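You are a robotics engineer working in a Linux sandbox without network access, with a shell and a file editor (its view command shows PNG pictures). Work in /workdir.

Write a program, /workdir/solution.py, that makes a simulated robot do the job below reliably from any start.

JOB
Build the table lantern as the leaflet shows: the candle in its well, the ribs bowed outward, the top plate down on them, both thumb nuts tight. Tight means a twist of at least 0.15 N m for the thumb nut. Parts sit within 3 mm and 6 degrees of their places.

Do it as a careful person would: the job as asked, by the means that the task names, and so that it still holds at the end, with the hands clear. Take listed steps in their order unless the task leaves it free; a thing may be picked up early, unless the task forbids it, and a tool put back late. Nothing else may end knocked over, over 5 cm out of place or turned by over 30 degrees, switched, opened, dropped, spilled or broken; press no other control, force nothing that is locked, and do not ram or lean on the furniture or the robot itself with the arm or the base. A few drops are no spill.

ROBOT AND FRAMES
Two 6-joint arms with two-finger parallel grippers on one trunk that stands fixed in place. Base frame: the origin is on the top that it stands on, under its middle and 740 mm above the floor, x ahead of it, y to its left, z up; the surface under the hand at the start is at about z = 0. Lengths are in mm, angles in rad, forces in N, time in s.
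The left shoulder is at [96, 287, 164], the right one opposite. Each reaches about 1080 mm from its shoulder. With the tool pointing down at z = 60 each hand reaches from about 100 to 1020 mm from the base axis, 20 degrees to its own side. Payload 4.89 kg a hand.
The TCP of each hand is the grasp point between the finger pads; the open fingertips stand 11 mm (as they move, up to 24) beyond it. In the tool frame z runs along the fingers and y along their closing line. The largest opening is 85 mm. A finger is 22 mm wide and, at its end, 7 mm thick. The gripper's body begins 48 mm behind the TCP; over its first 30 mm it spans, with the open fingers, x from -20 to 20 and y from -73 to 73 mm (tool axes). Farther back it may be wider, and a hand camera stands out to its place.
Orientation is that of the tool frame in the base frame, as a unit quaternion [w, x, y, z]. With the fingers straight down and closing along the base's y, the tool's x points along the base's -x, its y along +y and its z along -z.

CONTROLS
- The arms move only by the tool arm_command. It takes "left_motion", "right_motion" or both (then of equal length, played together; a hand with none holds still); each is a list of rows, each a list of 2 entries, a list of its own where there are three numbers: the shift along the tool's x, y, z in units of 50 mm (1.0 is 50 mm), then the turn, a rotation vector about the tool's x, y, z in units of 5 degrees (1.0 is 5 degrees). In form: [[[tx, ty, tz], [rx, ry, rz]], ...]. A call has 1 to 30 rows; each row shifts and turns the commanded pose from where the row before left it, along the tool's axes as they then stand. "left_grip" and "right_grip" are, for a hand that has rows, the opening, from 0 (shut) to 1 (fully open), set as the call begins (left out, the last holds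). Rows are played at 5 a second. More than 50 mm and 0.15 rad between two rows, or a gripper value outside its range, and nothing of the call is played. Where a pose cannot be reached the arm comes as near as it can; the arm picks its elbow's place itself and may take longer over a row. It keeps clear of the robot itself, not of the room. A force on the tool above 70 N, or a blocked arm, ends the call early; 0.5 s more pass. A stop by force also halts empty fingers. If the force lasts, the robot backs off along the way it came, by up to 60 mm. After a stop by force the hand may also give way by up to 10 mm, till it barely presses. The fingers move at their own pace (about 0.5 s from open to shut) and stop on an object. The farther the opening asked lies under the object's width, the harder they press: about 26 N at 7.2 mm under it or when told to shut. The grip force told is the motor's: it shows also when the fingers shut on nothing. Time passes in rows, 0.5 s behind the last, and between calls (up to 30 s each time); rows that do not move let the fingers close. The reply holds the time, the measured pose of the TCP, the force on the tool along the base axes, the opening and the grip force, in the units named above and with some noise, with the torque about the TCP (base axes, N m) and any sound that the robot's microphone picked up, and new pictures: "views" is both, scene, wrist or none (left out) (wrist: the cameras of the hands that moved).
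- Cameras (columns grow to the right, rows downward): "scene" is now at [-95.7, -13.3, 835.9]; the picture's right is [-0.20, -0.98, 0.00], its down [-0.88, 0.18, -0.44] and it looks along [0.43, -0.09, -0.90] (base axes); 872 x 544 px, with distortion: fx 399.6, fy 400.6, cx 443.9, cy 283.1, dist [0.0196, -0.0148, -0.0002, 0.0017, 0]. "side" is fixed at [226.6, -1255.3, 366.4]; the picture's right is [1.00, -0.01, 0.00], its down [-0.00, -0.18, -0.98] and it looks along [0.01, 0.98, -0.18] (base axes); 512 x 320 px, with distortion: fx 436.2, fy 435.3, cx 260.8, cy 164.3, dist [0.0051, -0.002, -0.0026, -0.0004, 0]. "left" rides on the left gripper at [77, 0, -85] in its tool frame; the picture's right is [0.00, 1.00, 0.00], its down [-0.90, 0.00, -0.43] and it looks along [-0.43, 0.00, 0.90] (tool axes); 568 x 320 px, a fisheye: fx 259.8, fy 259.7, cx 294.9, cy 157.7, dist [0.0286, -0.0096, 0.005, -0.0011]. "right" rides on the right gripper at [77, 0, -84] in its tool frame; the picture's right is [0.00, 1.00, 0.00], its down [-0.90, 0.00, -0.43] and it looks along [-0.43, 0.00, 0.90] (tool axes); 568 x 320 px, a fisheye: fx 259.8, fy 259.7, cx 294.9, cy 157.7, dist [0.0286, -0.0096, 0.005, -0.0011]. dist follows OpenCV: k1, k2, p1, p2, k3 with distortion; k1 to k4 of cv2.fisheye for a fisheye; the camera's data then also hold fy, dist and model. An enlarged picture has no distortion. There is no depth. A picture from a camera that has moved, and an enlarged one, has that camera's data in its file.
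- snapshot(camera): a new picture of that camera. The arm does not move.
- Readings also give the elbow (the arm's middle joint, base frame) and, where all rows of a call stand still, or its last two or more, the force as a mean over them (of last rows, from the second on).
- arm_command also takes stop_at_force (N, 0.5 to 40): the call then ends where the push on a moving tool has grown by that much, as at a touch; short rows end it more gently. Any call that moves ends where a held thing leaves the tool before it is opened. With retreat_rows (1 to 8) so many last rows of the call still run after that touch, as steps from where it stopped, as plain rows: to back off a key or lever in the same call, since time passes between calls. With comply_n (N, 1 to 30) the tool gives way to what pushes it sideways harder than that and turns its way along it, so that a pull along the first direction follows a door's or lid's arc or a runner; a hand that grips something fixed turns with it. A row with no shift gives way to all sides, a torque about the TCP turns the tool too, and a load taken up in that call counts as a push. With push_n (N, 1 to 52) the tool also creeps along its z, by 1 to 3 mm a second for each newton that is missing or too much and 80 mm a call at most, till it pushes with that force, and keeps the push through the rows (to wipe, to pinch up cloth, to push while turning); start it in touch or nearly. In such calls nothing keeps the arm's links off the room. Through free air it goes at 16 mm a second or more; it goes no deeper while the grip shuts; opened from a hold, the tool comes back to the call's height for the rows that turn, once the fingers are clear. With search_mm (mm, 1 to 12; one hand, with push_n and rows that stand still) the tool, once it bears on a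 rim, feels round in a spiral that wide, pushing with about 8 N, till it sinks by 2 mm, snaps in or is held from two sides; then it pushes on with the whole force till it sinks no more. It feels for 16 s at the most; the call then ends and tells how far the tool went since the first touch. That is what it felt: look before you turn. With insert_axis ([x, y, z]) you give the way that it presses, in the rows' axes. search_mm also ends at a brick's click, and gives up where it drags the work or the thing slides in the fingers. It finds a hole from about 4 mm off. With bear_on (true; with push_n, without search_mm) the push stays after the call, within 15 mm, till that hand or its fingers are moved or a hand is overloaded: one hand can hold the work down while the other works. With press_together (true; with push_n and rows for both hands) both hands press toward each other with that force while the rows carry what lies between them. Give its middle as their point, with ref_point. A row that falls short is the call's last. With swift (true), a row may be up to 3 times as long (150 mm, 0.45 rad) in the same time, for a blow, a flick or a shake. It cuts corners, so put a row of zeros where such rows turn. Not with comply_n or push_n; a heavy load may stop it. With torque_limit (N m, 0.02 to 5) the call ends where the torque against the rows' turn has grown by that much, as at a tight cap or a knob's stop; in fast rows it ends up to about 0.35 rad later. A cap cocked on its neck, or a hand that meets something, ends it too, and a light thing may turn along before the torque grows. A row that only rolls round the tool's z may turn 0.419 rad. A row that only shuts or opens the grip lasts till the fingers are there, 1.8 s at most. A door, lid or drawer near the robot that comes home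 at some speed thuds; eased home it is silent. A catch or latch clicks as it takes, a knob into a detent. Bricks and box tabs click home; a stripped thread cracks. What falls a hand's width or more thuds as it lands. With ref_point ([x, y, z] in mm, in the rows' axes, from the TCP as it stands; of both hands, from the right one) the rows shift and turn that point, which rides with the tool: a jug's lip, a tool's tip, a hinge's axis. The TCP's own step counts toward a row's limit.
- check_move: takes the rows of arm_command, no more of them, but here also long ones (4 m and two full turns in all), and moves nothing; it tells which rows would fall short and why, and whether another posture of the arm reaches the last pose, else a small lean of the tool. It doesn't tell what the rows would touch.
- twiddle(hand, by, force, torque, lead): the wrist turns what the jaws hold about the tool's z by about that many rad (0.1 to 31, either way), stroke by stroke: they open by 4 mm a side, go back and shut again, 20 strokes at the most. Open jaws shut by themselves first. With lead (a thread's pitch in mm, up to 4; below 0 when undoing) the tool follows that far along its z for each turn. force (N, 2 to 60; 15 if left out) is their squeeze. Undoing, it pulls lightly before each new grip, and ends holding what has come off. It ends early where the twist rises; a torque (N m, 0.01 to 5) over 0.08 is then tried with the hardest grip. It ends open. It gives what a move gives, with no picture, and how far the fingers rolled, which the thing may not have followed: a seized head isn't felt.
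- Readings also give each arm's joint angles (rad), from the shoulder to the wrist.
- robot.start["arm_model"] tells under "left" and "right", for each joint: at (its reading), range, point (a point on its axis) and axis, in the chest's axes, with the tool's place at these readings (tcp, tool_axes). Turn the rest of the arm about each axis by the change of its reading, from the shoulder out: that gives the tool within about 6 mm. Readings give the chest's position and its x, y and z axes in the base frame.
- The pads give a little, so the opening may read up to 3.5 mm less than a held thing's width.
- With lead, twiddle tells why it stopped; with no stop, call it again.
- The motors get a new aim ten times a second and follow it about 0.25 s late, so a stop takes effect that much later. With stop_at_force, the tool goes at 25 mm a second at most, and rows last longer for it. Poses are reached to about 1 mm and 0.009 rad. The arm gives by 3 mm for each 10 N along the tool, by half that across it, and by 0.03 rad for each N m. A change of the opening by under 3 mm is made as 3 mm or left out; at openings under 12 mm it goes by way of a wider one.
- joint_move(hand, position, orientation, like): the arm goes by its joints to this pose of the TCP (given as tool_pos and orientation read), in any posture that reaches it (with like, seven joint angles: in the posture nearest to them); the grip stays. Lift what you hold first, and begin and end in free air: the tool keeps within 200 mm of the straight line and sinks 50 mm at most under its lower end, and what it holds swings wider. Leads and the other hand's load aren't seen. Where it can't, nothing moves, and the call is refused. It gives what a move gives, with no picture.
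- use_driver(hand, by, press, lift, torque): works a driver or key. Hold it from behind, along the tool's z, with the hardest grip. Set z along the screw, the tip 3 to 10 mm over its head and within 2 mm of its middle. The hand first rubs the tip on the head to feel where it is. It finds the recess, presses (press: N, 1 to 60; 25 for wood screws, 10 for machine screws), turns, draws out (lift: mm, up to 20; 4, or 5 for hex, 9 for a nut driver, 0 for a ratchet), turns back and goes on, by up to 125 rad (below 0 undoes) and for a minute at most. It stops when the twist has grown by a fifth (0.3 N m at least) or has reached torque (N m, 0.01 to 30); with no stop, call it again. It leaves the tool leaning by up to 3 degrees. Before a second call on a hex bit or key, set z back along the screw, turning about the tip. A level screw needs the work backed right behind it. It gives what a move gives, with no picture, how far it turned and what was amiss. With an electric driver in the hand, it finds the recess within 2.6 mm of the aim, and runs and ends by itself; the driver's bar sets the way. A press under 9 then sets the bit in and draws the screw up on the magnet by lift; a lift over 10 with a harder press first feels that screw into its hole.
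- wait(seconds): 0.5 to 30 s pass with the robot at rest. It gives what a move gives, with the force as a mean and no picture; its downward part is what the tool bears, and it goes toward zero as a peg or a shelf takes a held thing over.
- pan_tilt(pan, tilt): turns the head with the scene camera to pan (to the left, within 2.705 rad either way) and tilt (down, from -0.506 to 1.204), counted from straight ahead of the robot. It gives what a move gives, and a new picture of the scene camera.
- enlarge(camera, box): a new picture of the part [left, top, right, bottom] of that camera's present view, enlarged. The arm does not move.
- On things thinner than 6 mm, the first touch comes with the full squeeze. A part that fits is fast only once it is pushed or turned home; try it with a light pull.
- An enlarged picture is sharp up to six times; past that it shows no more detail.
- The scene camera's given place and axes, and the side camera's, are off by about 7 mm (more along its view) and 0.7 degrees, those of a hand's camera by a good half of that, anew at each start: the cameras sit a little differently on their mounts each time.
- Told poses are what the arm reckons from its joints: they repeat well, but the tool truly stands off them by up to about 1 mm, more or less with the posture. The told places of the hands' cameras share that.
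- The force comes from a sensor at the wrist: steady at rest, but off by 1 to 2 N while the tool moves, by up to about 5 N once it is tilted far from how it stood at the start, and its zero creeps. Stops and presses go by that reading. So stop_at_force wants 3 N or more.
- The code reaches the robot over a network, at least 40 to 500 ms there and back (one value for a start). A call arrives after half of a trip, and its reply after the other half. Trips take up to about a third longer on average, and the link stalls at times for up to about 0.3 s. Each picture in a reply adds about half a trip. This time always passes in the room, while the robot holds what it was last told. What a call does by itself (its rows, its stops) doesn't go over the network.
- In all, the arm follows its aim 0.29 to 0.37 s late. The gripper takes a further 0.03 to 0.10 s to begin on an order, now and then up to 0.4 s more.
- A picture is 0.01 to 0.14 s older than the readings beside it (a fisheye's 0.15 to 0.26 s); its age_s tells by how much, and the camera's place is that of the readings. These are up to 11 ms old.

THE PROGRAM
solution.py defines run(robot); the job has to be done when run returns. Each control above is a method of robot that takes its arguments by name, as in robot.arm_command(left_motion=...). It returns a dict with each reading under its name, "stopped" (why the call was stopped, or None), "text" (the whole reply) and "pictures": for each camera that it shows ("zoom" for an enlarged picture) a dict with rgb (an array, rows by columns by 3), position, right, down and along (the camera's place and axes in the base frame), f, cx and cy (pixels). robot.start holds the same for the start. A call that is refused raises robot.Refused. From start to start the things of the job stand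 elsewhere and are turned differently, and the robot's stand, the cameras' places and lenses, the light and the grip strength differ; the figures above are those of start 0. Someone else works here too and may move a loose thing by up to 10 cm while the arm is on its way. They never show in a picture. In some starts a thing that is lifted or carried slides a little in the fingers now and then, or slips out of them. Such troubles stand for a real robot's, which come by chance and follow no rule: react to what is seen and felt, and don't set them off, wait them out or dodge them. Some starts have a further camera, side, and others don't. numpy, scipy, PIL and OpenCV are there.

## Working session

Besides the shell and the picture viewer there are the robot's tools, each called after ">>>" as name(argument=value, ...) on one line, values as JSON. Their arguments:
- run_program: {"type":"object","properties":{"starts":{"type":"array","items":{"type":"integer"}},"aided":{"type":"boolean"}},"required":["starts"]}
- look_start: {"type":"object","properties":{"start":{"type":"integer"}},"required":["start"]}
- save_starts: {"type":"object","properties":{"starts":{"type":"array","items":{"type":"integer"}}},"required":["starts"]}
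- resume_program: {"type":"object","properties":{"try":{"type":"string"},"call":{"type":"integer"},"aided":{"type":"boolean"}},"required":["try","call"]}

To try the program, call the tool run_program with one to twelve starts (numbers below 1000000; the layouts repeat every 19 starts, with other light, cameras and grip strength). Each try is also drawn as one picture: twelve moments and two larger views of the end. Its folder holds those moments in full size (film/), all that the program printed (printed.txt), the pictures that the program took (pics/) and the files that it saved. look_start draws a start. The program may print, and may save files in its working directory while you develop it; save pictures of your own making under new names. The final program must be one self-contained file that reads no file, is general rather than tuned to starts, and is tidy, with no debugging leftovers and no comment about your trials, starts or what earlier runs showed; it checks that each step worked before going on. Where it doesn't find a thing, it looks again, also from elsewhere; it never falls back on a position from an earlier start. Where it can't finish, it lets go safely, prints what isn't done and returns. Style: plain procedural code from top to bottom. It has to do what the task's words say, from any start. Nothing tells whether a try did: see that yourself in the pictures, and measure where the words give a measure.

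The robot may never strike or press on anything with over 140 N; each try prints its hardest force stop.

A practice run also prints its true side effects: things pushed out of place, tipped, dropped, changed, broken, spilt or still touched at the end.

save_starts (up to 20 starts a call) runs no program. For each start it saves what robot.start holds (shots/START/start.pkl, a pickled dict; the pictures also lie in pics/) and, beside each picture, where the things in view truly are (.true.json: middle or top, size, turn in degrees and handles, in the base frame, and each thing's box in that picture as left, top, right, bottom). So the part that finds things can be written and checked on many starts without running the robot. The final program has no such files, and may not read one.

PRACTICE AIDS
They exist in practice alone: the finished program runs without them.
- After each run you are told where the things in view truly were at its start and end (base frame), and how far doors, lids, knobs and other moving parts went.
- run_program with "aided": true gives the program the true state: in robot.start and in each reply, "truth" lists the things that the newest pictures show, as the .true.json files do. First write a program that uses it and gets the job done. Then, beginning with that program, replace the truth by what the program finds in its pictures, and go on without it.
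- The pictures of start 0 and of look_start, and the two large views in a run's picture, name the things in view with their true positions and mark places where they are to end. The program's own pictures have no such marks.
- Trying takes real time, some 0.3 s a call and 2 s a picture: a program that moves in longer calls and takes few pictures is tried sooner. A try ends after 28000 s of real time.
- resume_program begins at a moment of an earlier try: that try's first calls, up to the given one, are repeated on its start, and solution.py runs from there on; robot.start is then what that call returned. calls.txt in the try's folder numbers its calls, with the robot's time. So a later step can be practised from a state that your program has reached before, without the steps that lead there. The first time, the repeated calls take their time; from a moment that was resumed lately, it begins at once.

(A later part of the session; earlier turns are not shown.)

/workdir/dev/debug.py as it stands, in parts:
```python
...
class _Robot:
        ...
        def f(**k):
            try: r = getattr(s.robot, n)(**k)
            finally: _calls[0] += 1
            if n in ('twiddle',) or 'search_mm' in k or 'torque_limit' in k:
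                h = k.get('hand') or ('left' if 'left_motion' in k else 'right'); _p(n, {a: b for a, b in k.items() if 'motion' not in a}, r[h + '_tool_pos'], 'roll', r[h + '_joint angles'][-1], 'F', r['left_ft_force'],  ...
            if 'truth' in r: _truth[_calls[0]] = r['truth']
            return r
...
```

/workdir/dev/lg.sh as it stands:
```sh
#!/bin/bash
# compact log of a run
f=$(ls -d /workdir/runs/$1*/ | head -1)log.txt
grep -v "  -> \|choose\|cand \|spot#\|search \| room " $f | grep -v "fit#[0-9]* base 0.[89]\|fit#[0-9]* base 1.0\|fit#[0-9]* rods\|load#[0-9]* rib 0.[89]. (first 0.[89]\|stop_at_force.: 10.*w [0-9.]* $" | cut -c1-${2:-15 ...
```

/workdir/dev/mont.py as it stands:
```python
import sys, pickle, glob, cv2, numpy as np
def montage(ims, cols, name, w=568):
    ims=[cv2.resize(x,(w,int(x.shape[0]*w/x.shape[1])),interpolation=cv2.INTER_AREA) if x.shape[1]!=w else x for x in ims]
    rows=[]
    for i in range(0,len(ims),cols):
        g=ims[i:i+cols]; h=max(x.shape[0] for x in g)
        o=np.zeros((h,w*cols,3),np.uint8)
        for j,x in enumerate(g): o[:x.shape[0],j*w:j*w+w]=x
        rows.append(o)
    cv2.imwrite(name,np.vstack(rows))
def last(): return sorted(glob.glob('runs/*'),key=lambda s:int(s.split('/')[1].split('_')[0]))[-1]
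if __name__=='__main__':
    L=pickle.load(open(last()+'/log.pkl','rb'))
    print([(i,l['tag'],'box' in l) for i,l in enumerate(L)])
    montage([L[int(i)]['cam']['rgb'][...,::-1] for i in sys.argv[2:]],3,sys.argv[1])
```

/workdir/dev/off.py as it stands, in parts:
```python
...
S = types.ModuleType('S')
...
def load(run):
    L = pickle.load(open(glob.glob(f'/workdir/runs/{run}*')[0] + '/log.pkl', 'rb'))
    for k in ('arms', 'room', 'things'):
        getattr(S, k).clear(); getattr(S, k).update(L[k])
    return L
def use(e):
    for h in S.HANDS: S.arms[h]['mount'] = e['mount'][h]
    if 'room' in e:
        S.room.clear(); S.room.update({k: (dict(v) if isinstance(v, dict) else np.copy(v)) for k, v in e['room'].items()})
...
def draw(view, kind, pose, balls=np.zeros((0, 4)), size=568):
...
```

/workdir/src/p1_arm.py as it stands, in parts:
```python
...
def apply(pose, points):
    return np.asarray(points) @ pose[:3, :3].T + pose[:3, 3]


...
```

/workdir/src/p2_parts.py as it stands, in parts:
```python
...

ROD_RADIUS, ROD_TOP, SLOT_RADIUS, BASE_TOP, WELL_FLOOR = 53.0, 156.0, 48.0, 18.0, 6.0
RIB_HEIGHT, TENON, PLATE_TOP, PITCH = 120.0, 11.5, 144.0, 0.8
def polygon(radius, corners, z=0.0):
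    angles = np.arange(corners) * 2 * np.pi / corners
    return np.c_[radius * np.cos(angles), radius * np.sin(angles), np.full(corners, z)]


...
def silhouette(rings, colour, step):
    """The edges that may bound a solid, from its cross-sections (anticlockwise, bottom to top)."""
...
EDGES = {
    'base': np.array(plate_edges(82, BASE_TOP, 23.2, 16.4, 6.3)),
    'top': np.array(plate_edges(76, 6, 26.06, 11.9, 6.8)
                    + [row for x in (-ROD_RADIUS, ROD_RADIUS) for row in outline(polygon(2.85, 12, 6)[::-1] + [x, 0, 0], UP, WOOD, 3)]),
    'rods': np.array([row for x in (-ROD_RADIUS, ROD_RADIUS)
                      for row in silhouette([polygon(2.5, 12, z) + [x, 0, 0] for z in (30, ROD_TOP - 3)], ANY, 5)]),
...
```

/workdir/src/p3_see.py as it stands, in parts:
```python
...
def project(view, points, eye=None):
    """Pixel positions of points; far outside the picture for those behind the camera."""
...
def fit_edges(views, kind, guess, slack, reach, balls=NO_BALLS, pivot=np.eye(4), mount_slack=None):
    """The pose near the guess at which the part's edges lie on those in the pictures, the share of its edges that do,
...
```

```bash
cd /workdir; dev/lg.sh 035_start128 170 | grep -n "TROUBLE" | head -8; dev/lg.sh 035_start128 170 | awk '/TROUBLE/{c++} c<2' | tail -32
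```

```text
64: 236  409  TROUBLE the top has slipped out of the fingers
115: 321  577  TROUBLE the right arm did not get there: None
118: 325  583  TROUBLE the right arm did not get there: None
121: 329  589  TROUBLE the right arm did not get there: None
124: 334  596  TROUBLE the right arm did not get there: None
127: 338  601  TROUBLE the right arm did not get there: None
130: 342  607  TROUBLE the right arm did not get there: None
133: 347  614  TROUBLE the right arm did not get there: None
 275  500  play left {'stop_at_force': 6} (210.5 127.3 174.6|143.6 t0.0) short [1.24 0.14 7.48] F [-0.7, -0.3, -0.1] w 5.6 stopped in row 17 (left hand): the force on the
 276  500   load#94 top 0.81 (first 0.77) (210.8 127.3 138.1|53.7 t0.1) [ 0.01 -0.02 -0.02] [ 0.03 -0.04 -0.01] 
 276  500 let_go  left
 279  507 check_seat  left top
 280  507  fit#95 base 0.60 (211.0 127.2 0.1|53.6 t0.0) [ 0.22 -0.24  0.02] [0.   0.   0.07]
 280  507  fit#96 base 0.60 (211.0 127.2 0.1|53.6 t0.0) [-0.   -0.    0.01] [ 0. -0. -0.]
 281  507  fit#97 top 0.94 (211.0 127.3 138.1|53.7 t0.1) [ 0.11 -0.16  0.  ] [-0.02 -0.02  0.02]
 281  507 take  left nut 2 (0.0 0.0 26.0|-165.0 t0.0)
 284  515  fit#98 nut 0.76 (361.1 351.7 0.1|3.0 t0.0) [0.31 1.06 0.12] [-0.   -0.    4.92]
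 284  515  fit#99 nut 0.77 (361.1 351.7 0.1|5.0 t0.0) [0.49 0.99 0.13] [ 0.   -0.   -3.09]
 284  515  fit#100 nut 0.69 (361.2 351.7 -0.0|17.4 t0.0) [ 0.7   0.85 -0.  ] [-0.   -0.   -0.68]
 289  524   load#101 nut 0.81 (first 0.79) (360.9 351.5 -0.1|4.9 t0.1) [-0.28  0.15 -0.25] [ 0.05  0.   -0.01] 
 291  528 put  left (53.0 0.0 144.0|-60.0 t0.0)
 293  531   load#102 nut 1.00 (first 1.00) (241.1 179.1 201.7|-6.3 t0.2) [-0.13 -0.03  0.04] [ 0.   -0.01 -0.02] 
 294  531  fit#103 top 0.88 (210.5 127.4 138.0|53.7 t0.0) [-0.15  0.51 -0.06] [-0.04  0.01  0.05]
 296  534   load#104 nut 0.90 (first 0.90) (241.8 169.6 164.7|-6.3 t0.3) [-0.06 -0.02  0.09] [ 0.   -0.01 -0.02] 
 297  534  fit#105 top 0.93 (210.6 127.2 138.1|53.7 t0.0) [-0.05 -0.22  0.1 ] [-0.03  0.01  0.01]
 299  537   load#106 nut 0.90 (first 0.90) (242.3 169.2 159.0|-6.4 t0.3) [-0.04 -0.    0.06] [ 0.   -0.01 -0.02] 
 304  546  play left {'stop_at_force': 6} (242.4 170.0 175.0|-171.3 t0.3) short [ 0.46 -0.43 13.3 ] F [-1.2, -0.1, 0.0] w 25.2 stopped in row 9 (left hand): the force on 
 305  546   load#107 nut 0.87 (first 0.87) (242.0 170.1 148.9|-6.4 t0.2) [-0.01  0.01  0.11] [ 0.01 -0.01 -0.01] 
 305  546 let_go  left
 308  552 check_seat  left nut 2
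 309  552  fit#108 top 0.93 (210.2 126.8 137.9|53.7 t0.0) [-0.6   0.11 -0.19] [-0.02 -0.    0.02]
 310  552  fit#109 nut 0.76 (241.9 170.1 149.2|-6.5 t0.1) [-0.14  0.    0.31] [ 0.08  0.11 -0.15]
 310  552  fit#110 nut 0.76 (242.1 170.2 148.7|3.7 t0.0) [ 0.1   0.09 -0.15] [0.17 0.08 0.03]
 310  552  fit#111 nut 0.69 (242.2 170.1 148.5|13.6 t0.2) [ 0.21 -0.04 -0.35] [-0.05  0.05 -0.06]
 310  552 take  right nut 1 (4.2 -1.1 28.5|-15.0 t22.9)
 314  565  fit#112 nut 0.66 (151.6 336.5 0.1|-0.8 t0.0) [-0.28 -0.52  0.06] [ 0.    0.   -0.55]
 314  565  fit#113 nut 0.77 (151.6 336.5 0.1|13.9 t0.0) [-0.34 -0.46  0.05] [0.01 0.   4.15]
 314  565  fit#114 nut 0.75 (151.6 336.5 0.0|16.0 t0.0) [-0.43 -0.4   0.05] [ 0.    0.   -3.78]
 318  572   load#115 nut 0.87 (first 0.87) (151.6 336.6 -0.0|14.0 t0.1) [-0.06 -0.08 -0.06] [-0.02 -0.01  0.02] 
 320  576 set_down  right
```

```bash
cd /workdir; dev/lg.sh 035_start125 150 | awk '/take +(left|right) nut/{f=1} f' | head -90
```

```text
 307  407 take  right nut 1 (0.0 0.0 26.0|-75.0 t0.0)
 311  420  fit#125 nut 0.84 (222.9 261.4 0.1|-0.4 t0.0) [-0.99 -0.93  0.13] [ 0.    0.   -2.27]
 311  420  fit#126 nut 0.76 (222.9 261.4 0.0|14.3 t0.0) [-1.17 -0.73  0.04] [0.   0.   2.44]
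 311  420  fit#127 nut 0.85 (222.9 261.4 0.1|28.0 t0.0) [-1.24 -0.52  0.11] [ 0.   -0.    6.13]
 319  430   load#128 nut 0.91 (first 0.91) (222.8 261.2 -0.0|-1.9 t0.1) [-0.52 -0.39 -0.14] [-0.02  0.13 -0.  ] 
 321  433 put  right (-53.0 0.0 144.0|-30.0 t0.0)
 323  436   load#129 nut 0.91 (first 0.91) (202.7 -34.2 199.3|-28.8 t0.4) [-0.04 -0.07  0.03] [0.   0.02 0.03] 
 324  436  fit#130 top 0.71 (265.5 -36.9 138.1|1.0 t0.1) [-0.23 -1.76 -0.03] [ 0.05  0.02 -0.3 ]
 326  438   load#131 nut 0.87 (first 0.87) (212.9 -37.5 164.7|-29.1 t0.4) [ 0.02 -0.04  0.05] [0.02 0.01 0.03] 
 327  438  fit#132 top 0.72 (265.5 -36.9 137.8|1.0 t0.0) [ 0.02 -0.04 -0.29] [0.04 0.01 0.  ]
 329  440   load#133 nut 0.87 (first 0.87) (212.8 -37.4 158.1|-29.1 t0.3) [ 0.01 -0.02  0.05] [0.02 0.01 0.01] 
 330  441  play right {'stop_at_force': 6} (213.7 -36.9 182.5|-104.5 t0.2) short [ 0.39  0.21 19.81] F [-0.2, -0.1, 1.0] w 25.2 stopped in row 5 (righ
 331  441   load#134 nut 0.87 (first 0.87) (213.0 -37.5 155.7|-29.1 t0.4) [ 0.01 -0.02  0.04] [0.01 0.01 0.02] 
 333  444   load#135 nut 0.90 (first 0.90) (213.0 -37.7 176.4|-29.0 t0.4) [-0.01 -0.01 -0.  ] [0.   0.   0.03] 
 334  444  fit#136 top 0.72 (265.8 -36.8 137.9|1.0 t0.1) [0.23 0.06 0.11] [ 0.05 -0.03  0.01]
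 336  445   load#137 nut 0.87 (first 0.87) (212.7 -37.8 164.3|-29.0 t0.4) [ 0.01 -0.01  0.02] [0.01 0.01 0.02] 
 337  445  fit#138 top 0.73 (265.6 -36.9 137.8|1.0 t0.0) [-0.2  -0.06 -0.14] [0.04 0.02 0.05]
 339  447   load#139 nut 0.87 (first 0.87) (212.6 -37.5 158.0|-29.0 t0.4) [ 0.   -0.    0.02] [0.   0.01 0.02] 
 340  448  play right {'stop_at_force': 6} (213.1 -37.4 182.2|-104.5 t0.2) short [-0.25 -0.32 19.65] F [-1.0, -0.6, 0.2] w 25.2 stopped in row 5 (righ
 341  448   load#140 nut 0.84 (first 0.84) (212.3 -38.0 155.5|-29.0 t0.3) [-0.01  0.    0.  ] [-0.    0.01  0.01] 
 343  451   load#141 nut 0.87 (first 0.87) (212.4 -38.1 175.9|-29.0 t0.4) [-0.01  0.01 -0.02] [-0.    0.    0.02] 
 344  451  fit#142 top 0.70 (265.6 -36.9 138.0|1.0 t0.1) [0.08 0.05 0.18] [ 0.05 -0.04 -0.04]
 346  453   load#143 nut 0.89 (first 0.89) (214.2 -38.6 164.4|-28.9 t0.4) [ 0.   -0.01  0.01] [-0.    0.01  0.02] 
 347  453  fit#144 top 0.73 (265.8 -36.8 138.0|1.0 t0.0) [0.19 0.01 0.  ] [ 0.05 -0.01  0.04]
 349  454   load#145 nut 0.89 (first 0.89) (214.0 -38.7 158.2|-28.9 t0.4) [0.   0.   0.01] [ 0.01 -0.    0.02] 
 350  456  play right {'stop_at_force': 6} (214.9 -37.5 182.8|-104.5 t0.2) short [-0.29  0.38 20.08] F [-0.2, -0.3, 1.1] w 25.2 stopped in row 5 (righ
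 351  456   load#146 nut 0.89 (first 0.89) (214.2 -38.1 156.1|-28.9 t0.4) [-0.    0.    0.01] [-0.    0.    0.02] 
 353  458   load#147 nut 0.93 (first 0.93) (214.2 -38.3 175.6|-28.9 t0.4) [-0.01  0.   -0.02] [-0.    0.01  0.02] 
 354  458  fit#148 top 0.73 (265.8 -36.8 137.8|1.0 t0.0) [-0.05  0.   -0.18] [ 0.03 -0.02 -0.04]
 356  460   load#149 nut 0.86 (first 0.86) (211.2 -36.9 163.4|-28.8 t0.4) [0. 0. 0.] [-0.    0.    0.02] 
 357  460  fit#150 top 0.71 (265.7 -37.0 137.8|1.0 t0.0) [-0.12 -0.15 -0.04] [ 0.04 -0.   -0.  ]
 359  461   load#151 nut 0.84 (first 0.84) (210.9 -36.8 157.8|-29.3 t0.3) [0.   0.   0.01] [ 0.   -0.01  0.02] 
 360  464  play right {'stop_at_force': 6} (212.0 -36.2 182.7|-105.0 t0.2) short [ 0.13  0.06 20.2 ] F [-0.5, -0.3, 0.4] w 25.2 stopped in row 5 (righ
 361  464   load#152 nut 0.84 (first 0.84) (211.2 -36.8 156.0|-29.3 t0.3) [-0.    0.01  0.  ] [-0.01  0.01  0.01] 
 363  466   load#153 nut 0.90 (first 0.90) (211.2 -37.1 175.8|-29.3 t0.3) [-0.   -0.   -0.01] [-0.01 -0.    0.02] 
 364  466  fit#154 top 0.72 (265.8 -36.9 137.8|1.0 t0.0) [ 0.19  0.04 -0.  ] [ 0.04 -0.01  0.01]
 366  468   load#155 nut 0.87 (first 0.87) (213.6 -36.8 163.8|-29.3 t0.3) [ 0.   -0.01  0.01] [-0.01  0.01  0.01] 
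 367  468  fit#156 top 0.73 (265.8 -37.0 137.8|1.0 t0.0) [-0.09 -0.01  0.03] [ 0.05 -0.01 -0.02]
 369  469   load#157 nut 0.87 (first 0.87) (213.4 -36.8 157.5|-29.3 t0.3) [ 0.   -0.    0.01] [-0.01  0.    0.01] 
 370  471  play right {'stop_at_force': 6} (214.4 -36.0 182.5|-105.0 t0.2) short [ 0.13 -0.21 19.98] F [-0.4, -0.5, 0.7] w 25.2 stopped in row 5 (righ
 371  471   load#158 nut 0.87 (first 0.87) (213.6 -36.6 155.8|-29.3 t0.3) [-0.    0.01  0.02] [-0.01 -0.    0.01] 
 373  473   load#159 nut 0.93 (first 0.93) (213.4 -36.9 175.8|-29.2 t0.3) [-0.    0.01 -0.02] [-0.01 -0.    0.01] 
 374  473  fit#160 top 0.75 (265.8 -36.8 137.8|1.0 t0.0) [ 0.01  0.18 -0.03] [ 0.04 -0.02  0.02]
 376  475   load#161 nut 0.87 (first 0.87) (211.8 -38.7 163.7|-29.2 t0.2) [-0.   -0.    0.01] [-0.01  0.    0.01] 
 377  475  fit#162 top 0.73 (265.8 -36.8 137.8|1.0 t0.0) [ 0.04 -0.04 -0.  ] [ 0.04 -0.01 -0.02]
 379  476   load#163 nut 0.86 (first 0.86) (211.7 -38.9 157.4|-29.2 t0.2) [-0.    0.01 -0.  ] [-0.01 -0.    0.01] 
 380  479  play right {'stop_at_force': 6} (212.6 -38.3 175.2|-105.1 t0.1) short [-0.24  0.   12.72] F [-0.2, -0.5, 0.3] w 25.2 stopped in row 10 (rig
 381  479   load#164 nut 0.83 (first 0.83) (211.8 -38.9 148.6|-29.2 t0.3) [-0.03 -0.02  0.11] [ 0.02 -0.    0.  ] 
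 381  479 let_go  right
 384  484 check_seat  right nut 1
 385  484  fit#165 top 0.80 (265.5 -36.8 137.7|1.2 t0.1) [-0.24 -0.03 -0.11] [ 0.06 -0.02  0.21]
 386  484  fit#166 nut 0.71 (211.4 -38.6 148.6|-29.0 t0.1) [-0.57  0.05  0.05] [-0.15 -0.09  0.18]
 386  484  fit#167 nut 0.65 (211.4 -38.3 148.1|-19.1 t0.1) [-0.58  0.43 -0.52] [-0.12 -0.03  0.15]
 386  484  fit#168 nut 0.65 (211.5 -38.3 148.1|-9.4 t0.3) [-0.44  0.54 -0.52] [-0.11 -0.19 -0.12]
 386  484 take  right nut 2 (0.0 0.0 26.0|-105.0 t0.0)
 389  491  fit#169 nut 0.89 (472.6 289.8 0.1|2.7 t0.0) [-2.52 -0.03  0.15] [ 0.   -0.    4.94]
 389  491  fit#170 nut 0.88 (472.6 289.8 0.2|4.6 t0.0) [-2.49  0.4   0.16] [ 0.   -0.   -3.13]
 389  491  fit#171 nut 0.78 (472.7 289.8 0.0|15.7 t0.0) [-2.32  0.86  0.  ] [ 0.  -0.  -2.1]
 395  499   load#172 nut 0.91 (first 0.73) (471.7 288.4 0.3|2.7 t0.2) [-0.95 -1.36  0.17] [0.12 0.01 0.09] 
 397  503 put  right (53.0 0.0 144.0|-30.0 t0.0)
 399  506   load#173 nut 0.94 (first 0.94) (310.5 -29.6 199.7|-28.7 t0.3) [ 0.01  0.06 -0.09] [-0.01 -0.01  0.03] 
 400  506  fit#174 top 0.85 (266.1 -36.1 137.8|1.3 t0.1) [0.6  0.78 0.16] [0.06 0.02 0.11]
 402  508   load#175 nut 0.96 (first 0.96) (318.9 -34.7 163.9|-28.7 t0.3) [ 0.01  0.02 -0.04] [-0.   -0.    0.04] 
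 403  508  fit#176 top 0.68 (265.8 -36.3 137.8|1.2 t0.0) [-0.34 -0.22 -0.06] [ 0.04 -0.01 -0.05]
 405  509   load#177 nut 0.99 (first 0.99) (319.0 -34.9 157.8|-28.6 t0.3) [ 0.    0.02 -0.02] [0.   0.01 0.03] 
 406  512  play right {'stop_at_force': 6} (320.5 -34.0 175.1|-133.9 t0.4) short [ 0.64  0.81 12.63] F [-0.3, -0.6, 0.5] w 25.2 stopped in row 10 (rig
 407  512   load#178 nut 0.96 (first 0.96) (319.6 -34.2 148.3|-28.6 t0.3) [ 0.01  0.03 -0.03] [-0.01  0.02  0.03] 
 407  512 let_go  right
 410  517 check_seat  right nut 2
 411  517  fit#179 top 0.85 (267.6 -36.7 137.8|0.7 t0.0) [ 1.85 -0.49  0.04] [ 0.03  0.   -0.54]
 412  517  fit#180 nut 0.84 (321.5 -36.4 148.4|-28.6 t0.3) [ 2.75 -1.    0.11] [-0.13  0.33  0.04]
 412  517  fit#181 nut 0.79 (321.7 -36.1 147.7|-18.5 t0.4) [ 2.67 -1.13 -0.59] [0.06 0.47 0.1 ]
 412  517  fit#182 nut 0.77 (321.7 -36.2 147.8|-8.7 t0.4) [ 2.42 -1.6  -0.49] [ 0.16  0.4  -0.11]
 412  517 screw_down  0 nut 1
 415  523  fit#183 top 0.83 (268.7 -37.5 137.3|0.6 t0.0) [ 1.05 -0.77 -0.46] [ 0.01  0.02 -0.11]
 416  523  fit#184 nut 0.79 (214.9 -38.6 148.7|-29.4 t0.1) [-0.39 -0.92  0.37] [ 0.05 -0.01  0.25]
 416  523  fit#185 nut 0.80 (214.9 -38.6 148.7|-29.1 t0.1) [-0.53 -0.84  0.37] [ 0.05 -0.01 -9.46]
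 416  523  fit#186 nut 0.79 (214.9 -38.6 148.7|-1.2 t0.0) [-0.68 -0.74  0.36] [ 0.04 -0.02  8.48]
 419  528  arm_command {'push_n': 6, 'torque_limit': 0.1} [214.4, -38.8, 174.9] roll 2.847 F [0.5, 0.4, 0.2] [-1.2, -1.4, 5.5] T 0.03 23.6 
 423  540  fit#187 nut 0.80 (215.1 -39.1 148.0|20.2 t0.1) [ 0.15 -1.07 -0.23] [ 0.07  0.02 -0.57]
 423  540  fit#188 nut 0.80 (215.1 -39.1 148.0|20.7 t0.1) [-0.02 -1.09 -0.21] [  0.06   0.02 -10.09]
 423  540  fit#189 nut 0.82 (215.1 -39.1 148.0|50.0 t0.1) [-0.2  -1.06 -0.2 ] [ 0.07 -0.01  9.21]
 426  543  arm_command {'push_n': 6, 'torque_limit': 0.1} [215.7, -38.5, 173.8] roll 2.852 F [0.3, 0.3, 0.1] [-0.7, 1.6, 4.1] T 0.02 23.9 
 430  555  fit#190 nut 0.80 (216.3 -39.5 147.0|80.5 t0.1) [-1.17 -0.12 -0.04] [ 0.02 -0.08  0.15]
 430  555  fit#191 nut 0.80 (216.3 -39.5 147.0|81.0 t0.1) [-1.18  0.09 -0.04] [ 0.01 -0.07 -9.35]
 430  555  fit#192 nut 0.80 (216.3 -39.5 147.1|110.3 t0.1) [-1.14  0.28 -0.03] [-0.02 -0.08  9.97]
 433  559  arm_command {'push_n': 6, 'torque_limit': 0.1} [216.6, -38.1, 173.2] roll 2.85 F [0.3, 0.3, 0.0] [-0.9, 1.7, 6.7] T 0.02 23.7 
 437  571  fit#193 nut 0.80 (217.1 -38.9 146.6|140.5 t0.1) [-0.66  0.76  0.53] [-0.04 -0.08  0.08]
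 437  571  fit#194 nut 0.79 (217.1 -38.9 146.6|141.0 t0.1) [-0.54  0.85  0.56] [-0.04 -0.06 -9.42]
 437  571  fit#195 nut 0.80 (217.1 -38.9 146.6|170.1 t0.1) [-0.38  0.92  0.57] [-0.08 -0.05  9.71]
```

```bash
cd /workdir; cat > tmp/q.py <<'E'
import pickle, glob, numpy as np
for r in sorted(glob.glob('runs/035_*')):
    L = pickle.load(open(r + '/log.pkl','rb'))
    T = L['truth']
    print(r, len(T))
    last = None
    for c in sorted(T):
        d = {t['name']: t for t in T[c]} if isinstance(T[c], list) else T[c]
        nuts = [k for k in d if 'nut' in k]
        on = [k for k in nuts if d[k].get('middle', [0,0,0])[2] in range(150,158) or 150 < d[k].get('middle',[0,0,0])[2] < 157]
        if len(on) == 2:
            last = c, d
            break
    if last:
        c, d = last
        print(c, {k: (v.get('middle'), v.get('turn')) for k, v in d.items() if 'rib' not in k})
E
python3 tmp/q.py 2>&1 | cut -c1-600; for s in 123 124 125 126 127 128; do echo $s; dev/lg.sh 035_start$s 150 | awk '/take +(left|right) nut/{f=1} f' | grep -o "put  [a-z]*\|stopped in row [0-9]*\|screw_down" | tr '\n' ';' | cut -c1-400; echo; done
```

```text
runs/035_start123 567
runs/035_start124 627
runs/035_start125 686
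runs/035_start126 421
runs/035_start127 586
runs/035_start128 501
123
put  right;stopped in row 10;put  right;stopped in row 5;stopped in row 5;stopped in row 4;stopped in row 8;screw_down;screw_down;screw_down;screw_down;screw_down;screw_down;screw_down;screw_down;screw_down;screw_down;screw_down;screw_down;screw_down;screw_down;screw_down;screw_down;

124
put  right;stopped in row 10;put  left;stopped in row 9;screw_down;screw_down;screw_down;screw_down;screw_down;screw_down;screw_down;screw_down;screw_down;screw_down;screw_down;screw_down;screw_down;screw_down;screw_down;screw_down;

125
put  right;stopped in row 5;stopped in row 5;stopped in row 5;stopped in row 5;stopped in row 5;stopped in row 10;put  right;stopped in row 10;screw_down;screw_down;screw_down;screw_down;screw_down;screw_down;screw_down;screw_down;screw_down;screw_down;screw_down;screw_down;screw_down;screw_down;screw_down;screw_down;

126

127
put  right;stopped in row 9;put  left;stopped in row 10;screw_down;screw_down;screw_down;screw_down;screw_down;screw_down;screw_down;screw_down;screw_down;screw_down;screw_down;screw_down;screw_down;screw_down;screw_down;screw_down;

128
put  left;stopped in row 9;
```

```bash
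cd /workdir; cat > tmp/q.py <<'E'
import pickle, glob, numpy as np
L = pickle.load(open('runs/035_start125/log.pkl','rb'))
T = L['truth']
for c in (386, 412, 416):
    for t in T[c]:
        if 'rib' not in str(t.get('name')): print(c, str(t)[:260])
E
python3 tmp/q.py; dev/lg.sh 035_start123 150 | awk '/take +(left|right) nut/{f=1} f' | grep -v "load#" | awk '/put /{c++} c==2' | head -32
```

```text
386 {'name': 'lantern base', 'centre': [267.0, -37.0, 78.0], 'size': [164.0, 142.0, 156.0], 'yaw': -178.0, 'tilt': 0, 'foot_top_z': [0.0, 156.0]}
386 {'name': 'electric candle', 'centre': [268.0, -37.0, 41.0], 'size': [38.0, 38.0, 69.0], 'yaw': 179.0, 'tilt': 0, 'foot_top_z': [6.0, 75.0]}
386 {'name': 'top plate', 'centre': [267.0, -37.0, 162.0], 'size': [152.0, 132.0, 48.0], 'yaw': 1.0, 'tilt': 0, 'foot_top_z': [138.0, 186.0]}
386 {'name': 'thumb nut', 'centre': [213.0, -38.0, 156.0], 'size': [26.0, 26.0, 15.0], 'yaw': -149.0, 'tilt': 0, 'foot_top_z': [149.0, 164.0]}
386 {'name': 'thumb nut', 'centre': [473.0, 289.0, 8.0], 'size': [26.0, 26.0, 15.0], 'yaw': -146.0, 'tilt': 0, 'foot_top_z': [0.0, 15.0]}
386 {'name': 'leaflet', 'centre': [572.0, 11.0, 133.0], 'size': [420.0, 193.0, 265.0], 'yaw': -98.0, 'tilt': 0, 'foot_top_z': [0.0, 265.0]}
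412 {'name': 'lantern base', 'centre': [269.0, -38.0, 78.0], 'size': [164.0, 142.0, 156.0], 'yaw': -179.0, 'tilt': 0, 'foot_top_z': [0.0, 156.0]}
412 {'name': 'electric candle', 'centre': [270.0, -38.0, 41.0], 'size': [38.0, 38.0, 69.0], 'yaw': 178.0, 'tilt': 0, 'foot_top_z': [6.0, 75.0]}
412 {'name': 'top plate', 'centre': [269.0, -37.0, 162.0], 'size': [152.0, 132.0, 48.0], 'yaw': 1.0, 'tilt': 0, 'foot_top_z': [138.0, 186.0]}
412 {'name': 'thumb nut', 'centre': [215.0, -39.0, 156.0], 'size': [26.0, 26.0, 15.0], 'yaw': -149.0, 'tilt': 0, 'foot_top_z': [149.0, 164.0]}
412 {'name': 'thumb nut', 'centre': [323.0, -37.0, 156.0], 'size': [26.0, 26.0, 15.0], 'yaw': -178.0, 'tilt': 0, 'foot_top_z': [149.0, 164.0]}
412 {'name': 'leaflet', 'centre': [572.0, 11.0, 133.0], 'size': [420.0, 193.0, 265.0], 'yaw': -98.0, 'tilt': 0, 'foot_top_z': [0.0, 265.0]}
416 {'name': 'lantern base', 'centre': [269.0, -38.0, 78.0], 'size': [164.0, 142.0, 156.0], 'yaw': -179.0, 'tilt': 0, 'foot_top_z': [0.0, 156.0]}
416 {'name': 'electric candle', 'centre': [270.0, -38.0, 41.0], 'size': [38.0, 38.0, 69.0], 'yaw': 178.0, 'tilt': 0, 'foot_top_z': [6.0, 75.0]}
416 {'name': 'top plate', 'centre': [269.0, -37.0, 162.0], 'size': [152.0, 132.0, 48.0], 'yaw': 1.0, 'tilt': 0, 'foot_top_z': [138.0, 186.0]}
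416 {'name': 'thumb nut', 'centre': [215.0, -39.0, 156.0], 'size': [26.0, 26.0, 15.0], 'yaw': -149.0, 'tilt': 0, 'foot_top_z': [149.0, 164.0]}
416 {'name': 'thumb nut', 'centre': [323.0, -37.0, 156.0], 'size': [26.0, 26.0, 15.0], 'yaw': -178.0, 'tilt': 0, 'foot_top_z': [149.0, 164.0]}
416 {'name': 'leaflet', 'centre': [572.0, 11.0, 133.0], 'size': [420.0, 193.0, 265.0], 'yaw': -98.0, 'tilt': 0, 'foot_top_z': [0.0, 265.0]}
 286  434 put  right (-53.0 0.0 144.0|-30.0 t0.0)
 289  438  fit#114 top 0.94 (217.6 31.3 137.7|48.0 t0.0) [-0.21 -0.13 -0.38] [0.01 0.04 0.01]
 292  441  fit#116 top 0.86 (217.6 31.5 137.6|48.0 t0.0) [ 0.16  0.08 -0.14] [0.01 0.02 0.04]
 296  446  play right {'stop_at_force': 6} (182.5 -8.0 181.7|2.6 t0.5) short [-0.55  0.54 19.82] F [0.9, -0.4, 0.0] w 25.1 stopped in row 5 (right han
 300  448  fit#120 top 0.89 (217.8 31.4 137.9|48.0 t0.0) [ 0.03 -0.21  0.33] [ 0.04  0.   -0.02]
 303  450  fit#122 top 0.87 (217.4 31.6 137.8|48.0 t0.0) [-0.12  0.44 -0.13] [0.03 0.01 0.02]
 306  454  play right {'stop_at_force': 6} (182.1 -7.3 182.2|2.6 t0.5) short [-0.08  0.5  20.03] F [0.8, -0.4, 0.6] w 25.1 stopped in row 5 (right han
 310  456  fit#126 top 0.89 (217.5 31.4 137.9|48.0 t0.0) [-0.07 -0.18  0.06] [ 0.03  0.01 -0.04]
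 313  458  fit#128 top 0.86 (217.6 31.5 137.6|48.0 t0.0) [ 0.15 -0.02 -0.28] [0.01 0.03 0.02]
 318  464  play right {'stop_at_force': 6} (183.9 -6.7 182.5|2.6 t0.5) short [-0.18 -0.42 20.54] F [0.6, 0.4, 0.6] w 25.1 stopped in row 4 (right hand
 322  466  fit#132 top 0.89 (217.3 31.4 137.9|48.0 t0.0) [-0.26  0.11  0.34] [ 0.05  0.01 -0.02]
 325  468  fit#134 top 0.90 (217.4 31.4 137.8|48.0 t0.0) [ 0.07 -0.07 -0.08] [0.02 0.01 0.03]
 328  473  play right {'stop_at_force': 6} (180.3 -9.3 175.0|2.6 t0.5) short [-0.19 -0.76 12.82] F [0.8, 0.2, 0.5] w 25.1 stopped in row 8 (right hand
 329  473 let_go  right
 332  477 check_seat  right nut 2
 333  477  fit#137 top 0.92 (216.6 30.5 137.6|47.7 t0.0) [-1.2 -0.  -0.3] [ 0.    0.02 -0.35]
 334  477  fit#138 nut 0.90 (180.3 -9.4 148.7|17.9 t0.2) [ 0.07 -0.11  0.01] [-0.05  0.04  0.03]
 334  477  fit#139 nut 0.78 (180.1 -9.4 148.3|27.9 t0.3) [-0.14 -0.02 -0.44] [-0.04 -0.06  0.1 ]
 334  477  fit#140 nut 0.76 (179.9 -9.4 148.0|37.7 t0.2) [-0.25  0.12 -0.71] [ 0.01 -0.01 -0.15]
 334  477 screw_down  0 nut 1
 337  481  fit#141 top 0.95 (216.6 30.8 137.9|47.7 t0.0) [0.24 0.24 0.36] [ 0.03  0.03 -0.02]
 338  481  fit#142 nut 0.71 (253.0 70.7 148.7|-14.0 t0.0) [ 0.57  0.84 -0.13] [-0.03 -0.01 -1.03]
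 338  481  fit#143 nut 0.70 (253.0 70.7 148.7|-13.6 t0.0) [ 0.71  0.73 -0.11] [ -0.03  -0.01 -10.65]
 338  481  fit#144 nut 0.72 (253.0 70.7 148.7|15.6 t0.0) [ 0.82  0.6  -0.14] [-0.02  0.01  8.56]
 341  485  arm_command {'push_n': 6, 'torque_limit': 0.1} [254.0, 71.5, 175.2] roll 2.848 F [0.5, 0.4, 0.4] [2.5, 1.2, 6.8] T 0.01 41.6 
 345  498  fit#145 nut 0.65 (254.2 70.9 147.9|25.5 t0.0) [ 0.31 -0.37  0.31] [ 0.    0.03 -0.09]
 345  498  fit#146 nut 0.65 (254.2 70.9 147.9|26.1 t0.0) [ 0.23 -0.42  0.31] [-0.    0.03 -9.46]
 345  498  fit#147 nut 0.64 (254.2 70.9 147.9|55.1 t0.0) [ 0.18 -0.46  0.34] [0.02 0.02 9.56]
 345  498  fit#148 nut 0.65 (254.2 70.9 147.9|25.4 t0.0) [ 0.03 -0.01  0.04] [ 0.01  0.01 -0.07]
 349  503  arm_command {'push_n': 6, 'torque_limit': 0.1} [255.0, 71.0, 174.2] roll 2.852 F [0.1, 0.1, 0.5] [2.6, -0.6, 7.0] T 0.03 40.7 
 353  515  fit#149 nut 0.65 (257.8 69.3 146.8|84.4 t0.1) [-1.25 -2.85 -0.37] [ 0.08  0.02 -0.98]
 353  515  fit#150 nut 0.64 (257.9 69.3 147.0|85.3 t0.1) [-1.67 -2.74 -0.2 ] [  0.07   0.04 -10.09]
```

```bash
cd /workdir; cat > tmp/q.py <<'E'
import pickle, glob, numpy as np
for r in sorted(glob.glob('runs/*')):
    try: L = pickle.load(open(r + '/log.pkl','rb'))
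    except Exception: continue
    T = L.get('truth') or {}
    ds=[]; ribs=[]
    for c in T:
        n = [t['centre'] for t in T[c] if t['name']=='thumb nut' and 150 < t['centre'][2] < 157]
        if len(n)==2: ds.append(np.hypot(*np.subtract(*n)[:2]))
    if ds: print(r, len(ds), np.mean(ds).round(2), np.std(ds).round(2))
E
python3 tmp/q.py; ls runs | tr '\n' ' '
```

```text
002_start0 003_start0 004_start0 005_start0 006_start0 007_start0 008_start0 008_start1 008_start11 008_start12 008_start19 008_start20 008_start22 008_start3 008_start5 008_start7 008_start8 008_start9 009_start0 010_start1 010_start10 010_start12 010_start13 010_start14 010_start17 010_start18 010_start2 010_start4 010_start6 011_start12 011_start14 012_start0 013_start0 014_start0 015_start0 016_start0 017_start0 018_start0 019_start0 020_start0 021_start0 022_start0 023_start0 024_start0 025_start0 026_start0 027_start0 028_start0 029_start0 030_start0 031_start0 032_start0 033_start101 033_start102 033_start103 033_start104 033_start105 033_start106 033_start107 033_start108 033_start109 033_start110 033_start111 033_start112 034_start113 034_start114 034_start115 034_start116 034_start117 034_start118 034_start119 034_start120 034_start121 034_start122 035_start123 035_start124 035_start125 035_start126 035_start127 035_start128 036_start128 037_start128 038_start128 039_start128 040_start128 Traceback (most recent call last):
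  File "/workdir/tmp/q.py", line 5, in <module>
    T = L.get('truth') or {}
        ^^^^^
AttributeError: 'list' object has no attribute 'get'
```

```bash
cd /workdir; sed -i 's/    T = L.get(.truth.) or {}/    T = (L.get("truth") if isinstance(L, dict) else None) or {}/' tmp/q.py; python3 tmp/q.py; cat > tmp/q2.py <<'E'
import sys; sys.path.insert(0,'dev')
from off import *
L = load('035_start123')
print([ (i,f['kind']) for i,f in enumerate(L['fits']) if f['kind'] in ('rods',)])
E
cat dev/off.py; python3 tmp/q2.py
```

```text
runs/031_start0 66 107.8 0.1
runs/032_start0 47 107.97 0.28
runs/035_start123 240 108.16 0.42
runs/035_start124 244 108.07 0.36
runs/035_start125 281 108.01 0.01
runs/035_start127 260 108.05 0.49
import sys, pickle, glob, cv2, numpy as np, time, types
np.set_printoptions(suppress=True, precision=2, linewidth=200)
S = types.ModuleType('S')
src = ''.join(open(f).read() for f in sorted(glob.glob('/workdir/src/p*.py')))
exec(compile(src, 'src', 'exec'), S.__dict__)
sys.path.insert(0, '/workdir/dev')
from mont import montage
def load(run):
    L = pickle.load(open(glob.glob(f'/workdir/runs/{run}*')[0] + '/log.pkl', 'rb'))
    for k in ('arms', 'room', 'things'):
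        getattr(S, k).clear(); getattr(S, k).update(L[k])
    return L
def use(e):
    for h in S.HANDS: S.arms[h]['mount'] = e['mount'][h]
    if 'room' in e:
        S.room.clear(); S.room.update({k: (dict(v) if isinstance(v, dict) else np.copy(v)) for k, v in e['room'].items()})
def ps(T): return '(%.1f %.1f %.1f|%.1f t%.1f)' % (*T[:3, 3], np.degrees(S.yaw_of(T)), np.degrees(np.arccos(np.clip(abs(T[2, 2]), 0, 1))))
def show(m): return ' '.join('%.2f(%d %d|%d)' % (s, *p[:2, 3], np.degrees(S.yaw_of(p))) for s, p in m)
def draw(view, kind, pose, balls=np.zeros((0, 4)), size=568):
    im = np.ascontiguousarray(view['rgb'][..., ::-1]); k = size / im.shape[1]
    im = cv2.resize(im, None, fx=k, fy=k, interpolation=cv2.INTER_CUBIC)
    f = S.find_edges(view, S.eye_of(view), S.EDGES[kind], pose, balls, 0.6)
    if f is not None:
        px = S.project(view, S.apply(pose, f[0])); ok = f[4] & (abs(((px - f[1]) * f[2]).sum(1) / f[3]) < 0.3)
        for p, o in zip(px, ok): cv2.circle(im, tuple(np.round(((p + 0.5) * k - 0.5) * 16).astype(int)), 20, (0, 255, 0) if o else (0, 0, 255), -1, cv2.LINE_AA, 4)
    return im
[(4, 'rods'), (5, 'rods'), (6, 'rods'), (11, 'rods'), (12, 'rods'), (13, 'rods')]
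```

```bash
cd /workdir; sed -i 's/^ROD_RADIUS, ROD_TOP, SLOT_RADIUS, BASE_TOP, WELL_FLOOR = 53.0/ROD_RADIUS, ROD_TOP, SLOT_RADIUS, BASE_TOP, WELL_FLOOR = 54.0/' src/p2_parts.py; cat > tmp/q2.py <<'E'
import sys; sys.path.insert(0,'dev')
from off import *
ims=[]
for run in ('035_start123','035_start125','035_start127'):
    L = load(run)
    rods = [f for f in L['fits'] if f['kind']=='rods']
    f = max(rods[-3:], key=lambda f: f['r'][1]); use(f)
    out=[]
    for R in (52.5,53,53.5,54,54.5,55):
        S.EDGES['rods'] = np.array([row for x in (-R, R) for row in S.silhouette([S.polygon(2.5, 12, z) + [x, 0, 0] for z in (30, S.ROD_TOP - 3)], S.ANY, 5)])
        out.append(round(S.fit_edges(f['views'],'rods',f['guess'],f['slack'],0.6)[1],2))
    print(run,out)
    tops = [f for f in L['fits'] if f['kind']=='top']
    f = tops[0]; use(f)
    ims.append(draw(f['views'][0],'top',f['r'][0],size=700))
cv2.imwrite('tmp/a.png', np.hstack([cv2.resize(i,(600,int(600*i.shape[0]/i.shape[1])))[:330] for i in ims]))
E
python3 tmp/q2.py
```

```text
035_start123 [np.float64(0.17), np.float64(0.12), np.float64(0.43), np.float64(0.83), np.float64(0.33), np.float64(0.13)]
035_start125 [np.float64(0.23), np.float64(0.32), np.float64(0.45), np.float64(0.78), np.float64(0.35), np.float64(0.2)]
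035_start127 [np.float64(0.15), np.float64(0.09), np.float64(0.37), np.float64(0.72), np.float64(0.44), np.float64(0.24)]
```

View /workdir/tmp/a.png

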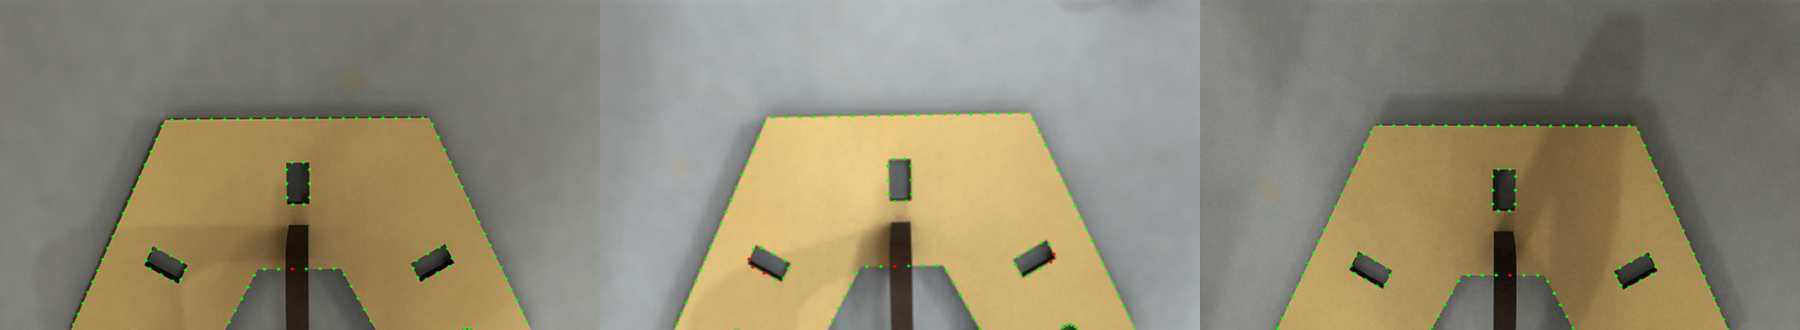

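```bash
cd /workdir; cat > tmp/q2.py <<'E'
import sys; sys.path.insert(0,'dev')
from off import *
ims=[]
for run in ('035_start123','035_start125','035_start127'):
    L = load(run)
    tops = [f for f in L['fits'] if f['kind']=='top']
    f = tops[0]; use(f); v=f['views'][0]
    im = draw(v,'top',f['r'][0],size=2000); k=2000/v['rgb'].shape[1]
    for x in (-54,54):
        p = (S.project(v, S.apply(f['r'][0], [[x,0,6]]))[0]*k).astype(int)
        ims.append(im[p[1]-90:p[1]+90,p[0]-90:p[0]+90])
cv2.imwrite('tmp/a.png', np.hstack(ims))
E
python3 tmp/q2.py
```

```text
(no output)
```

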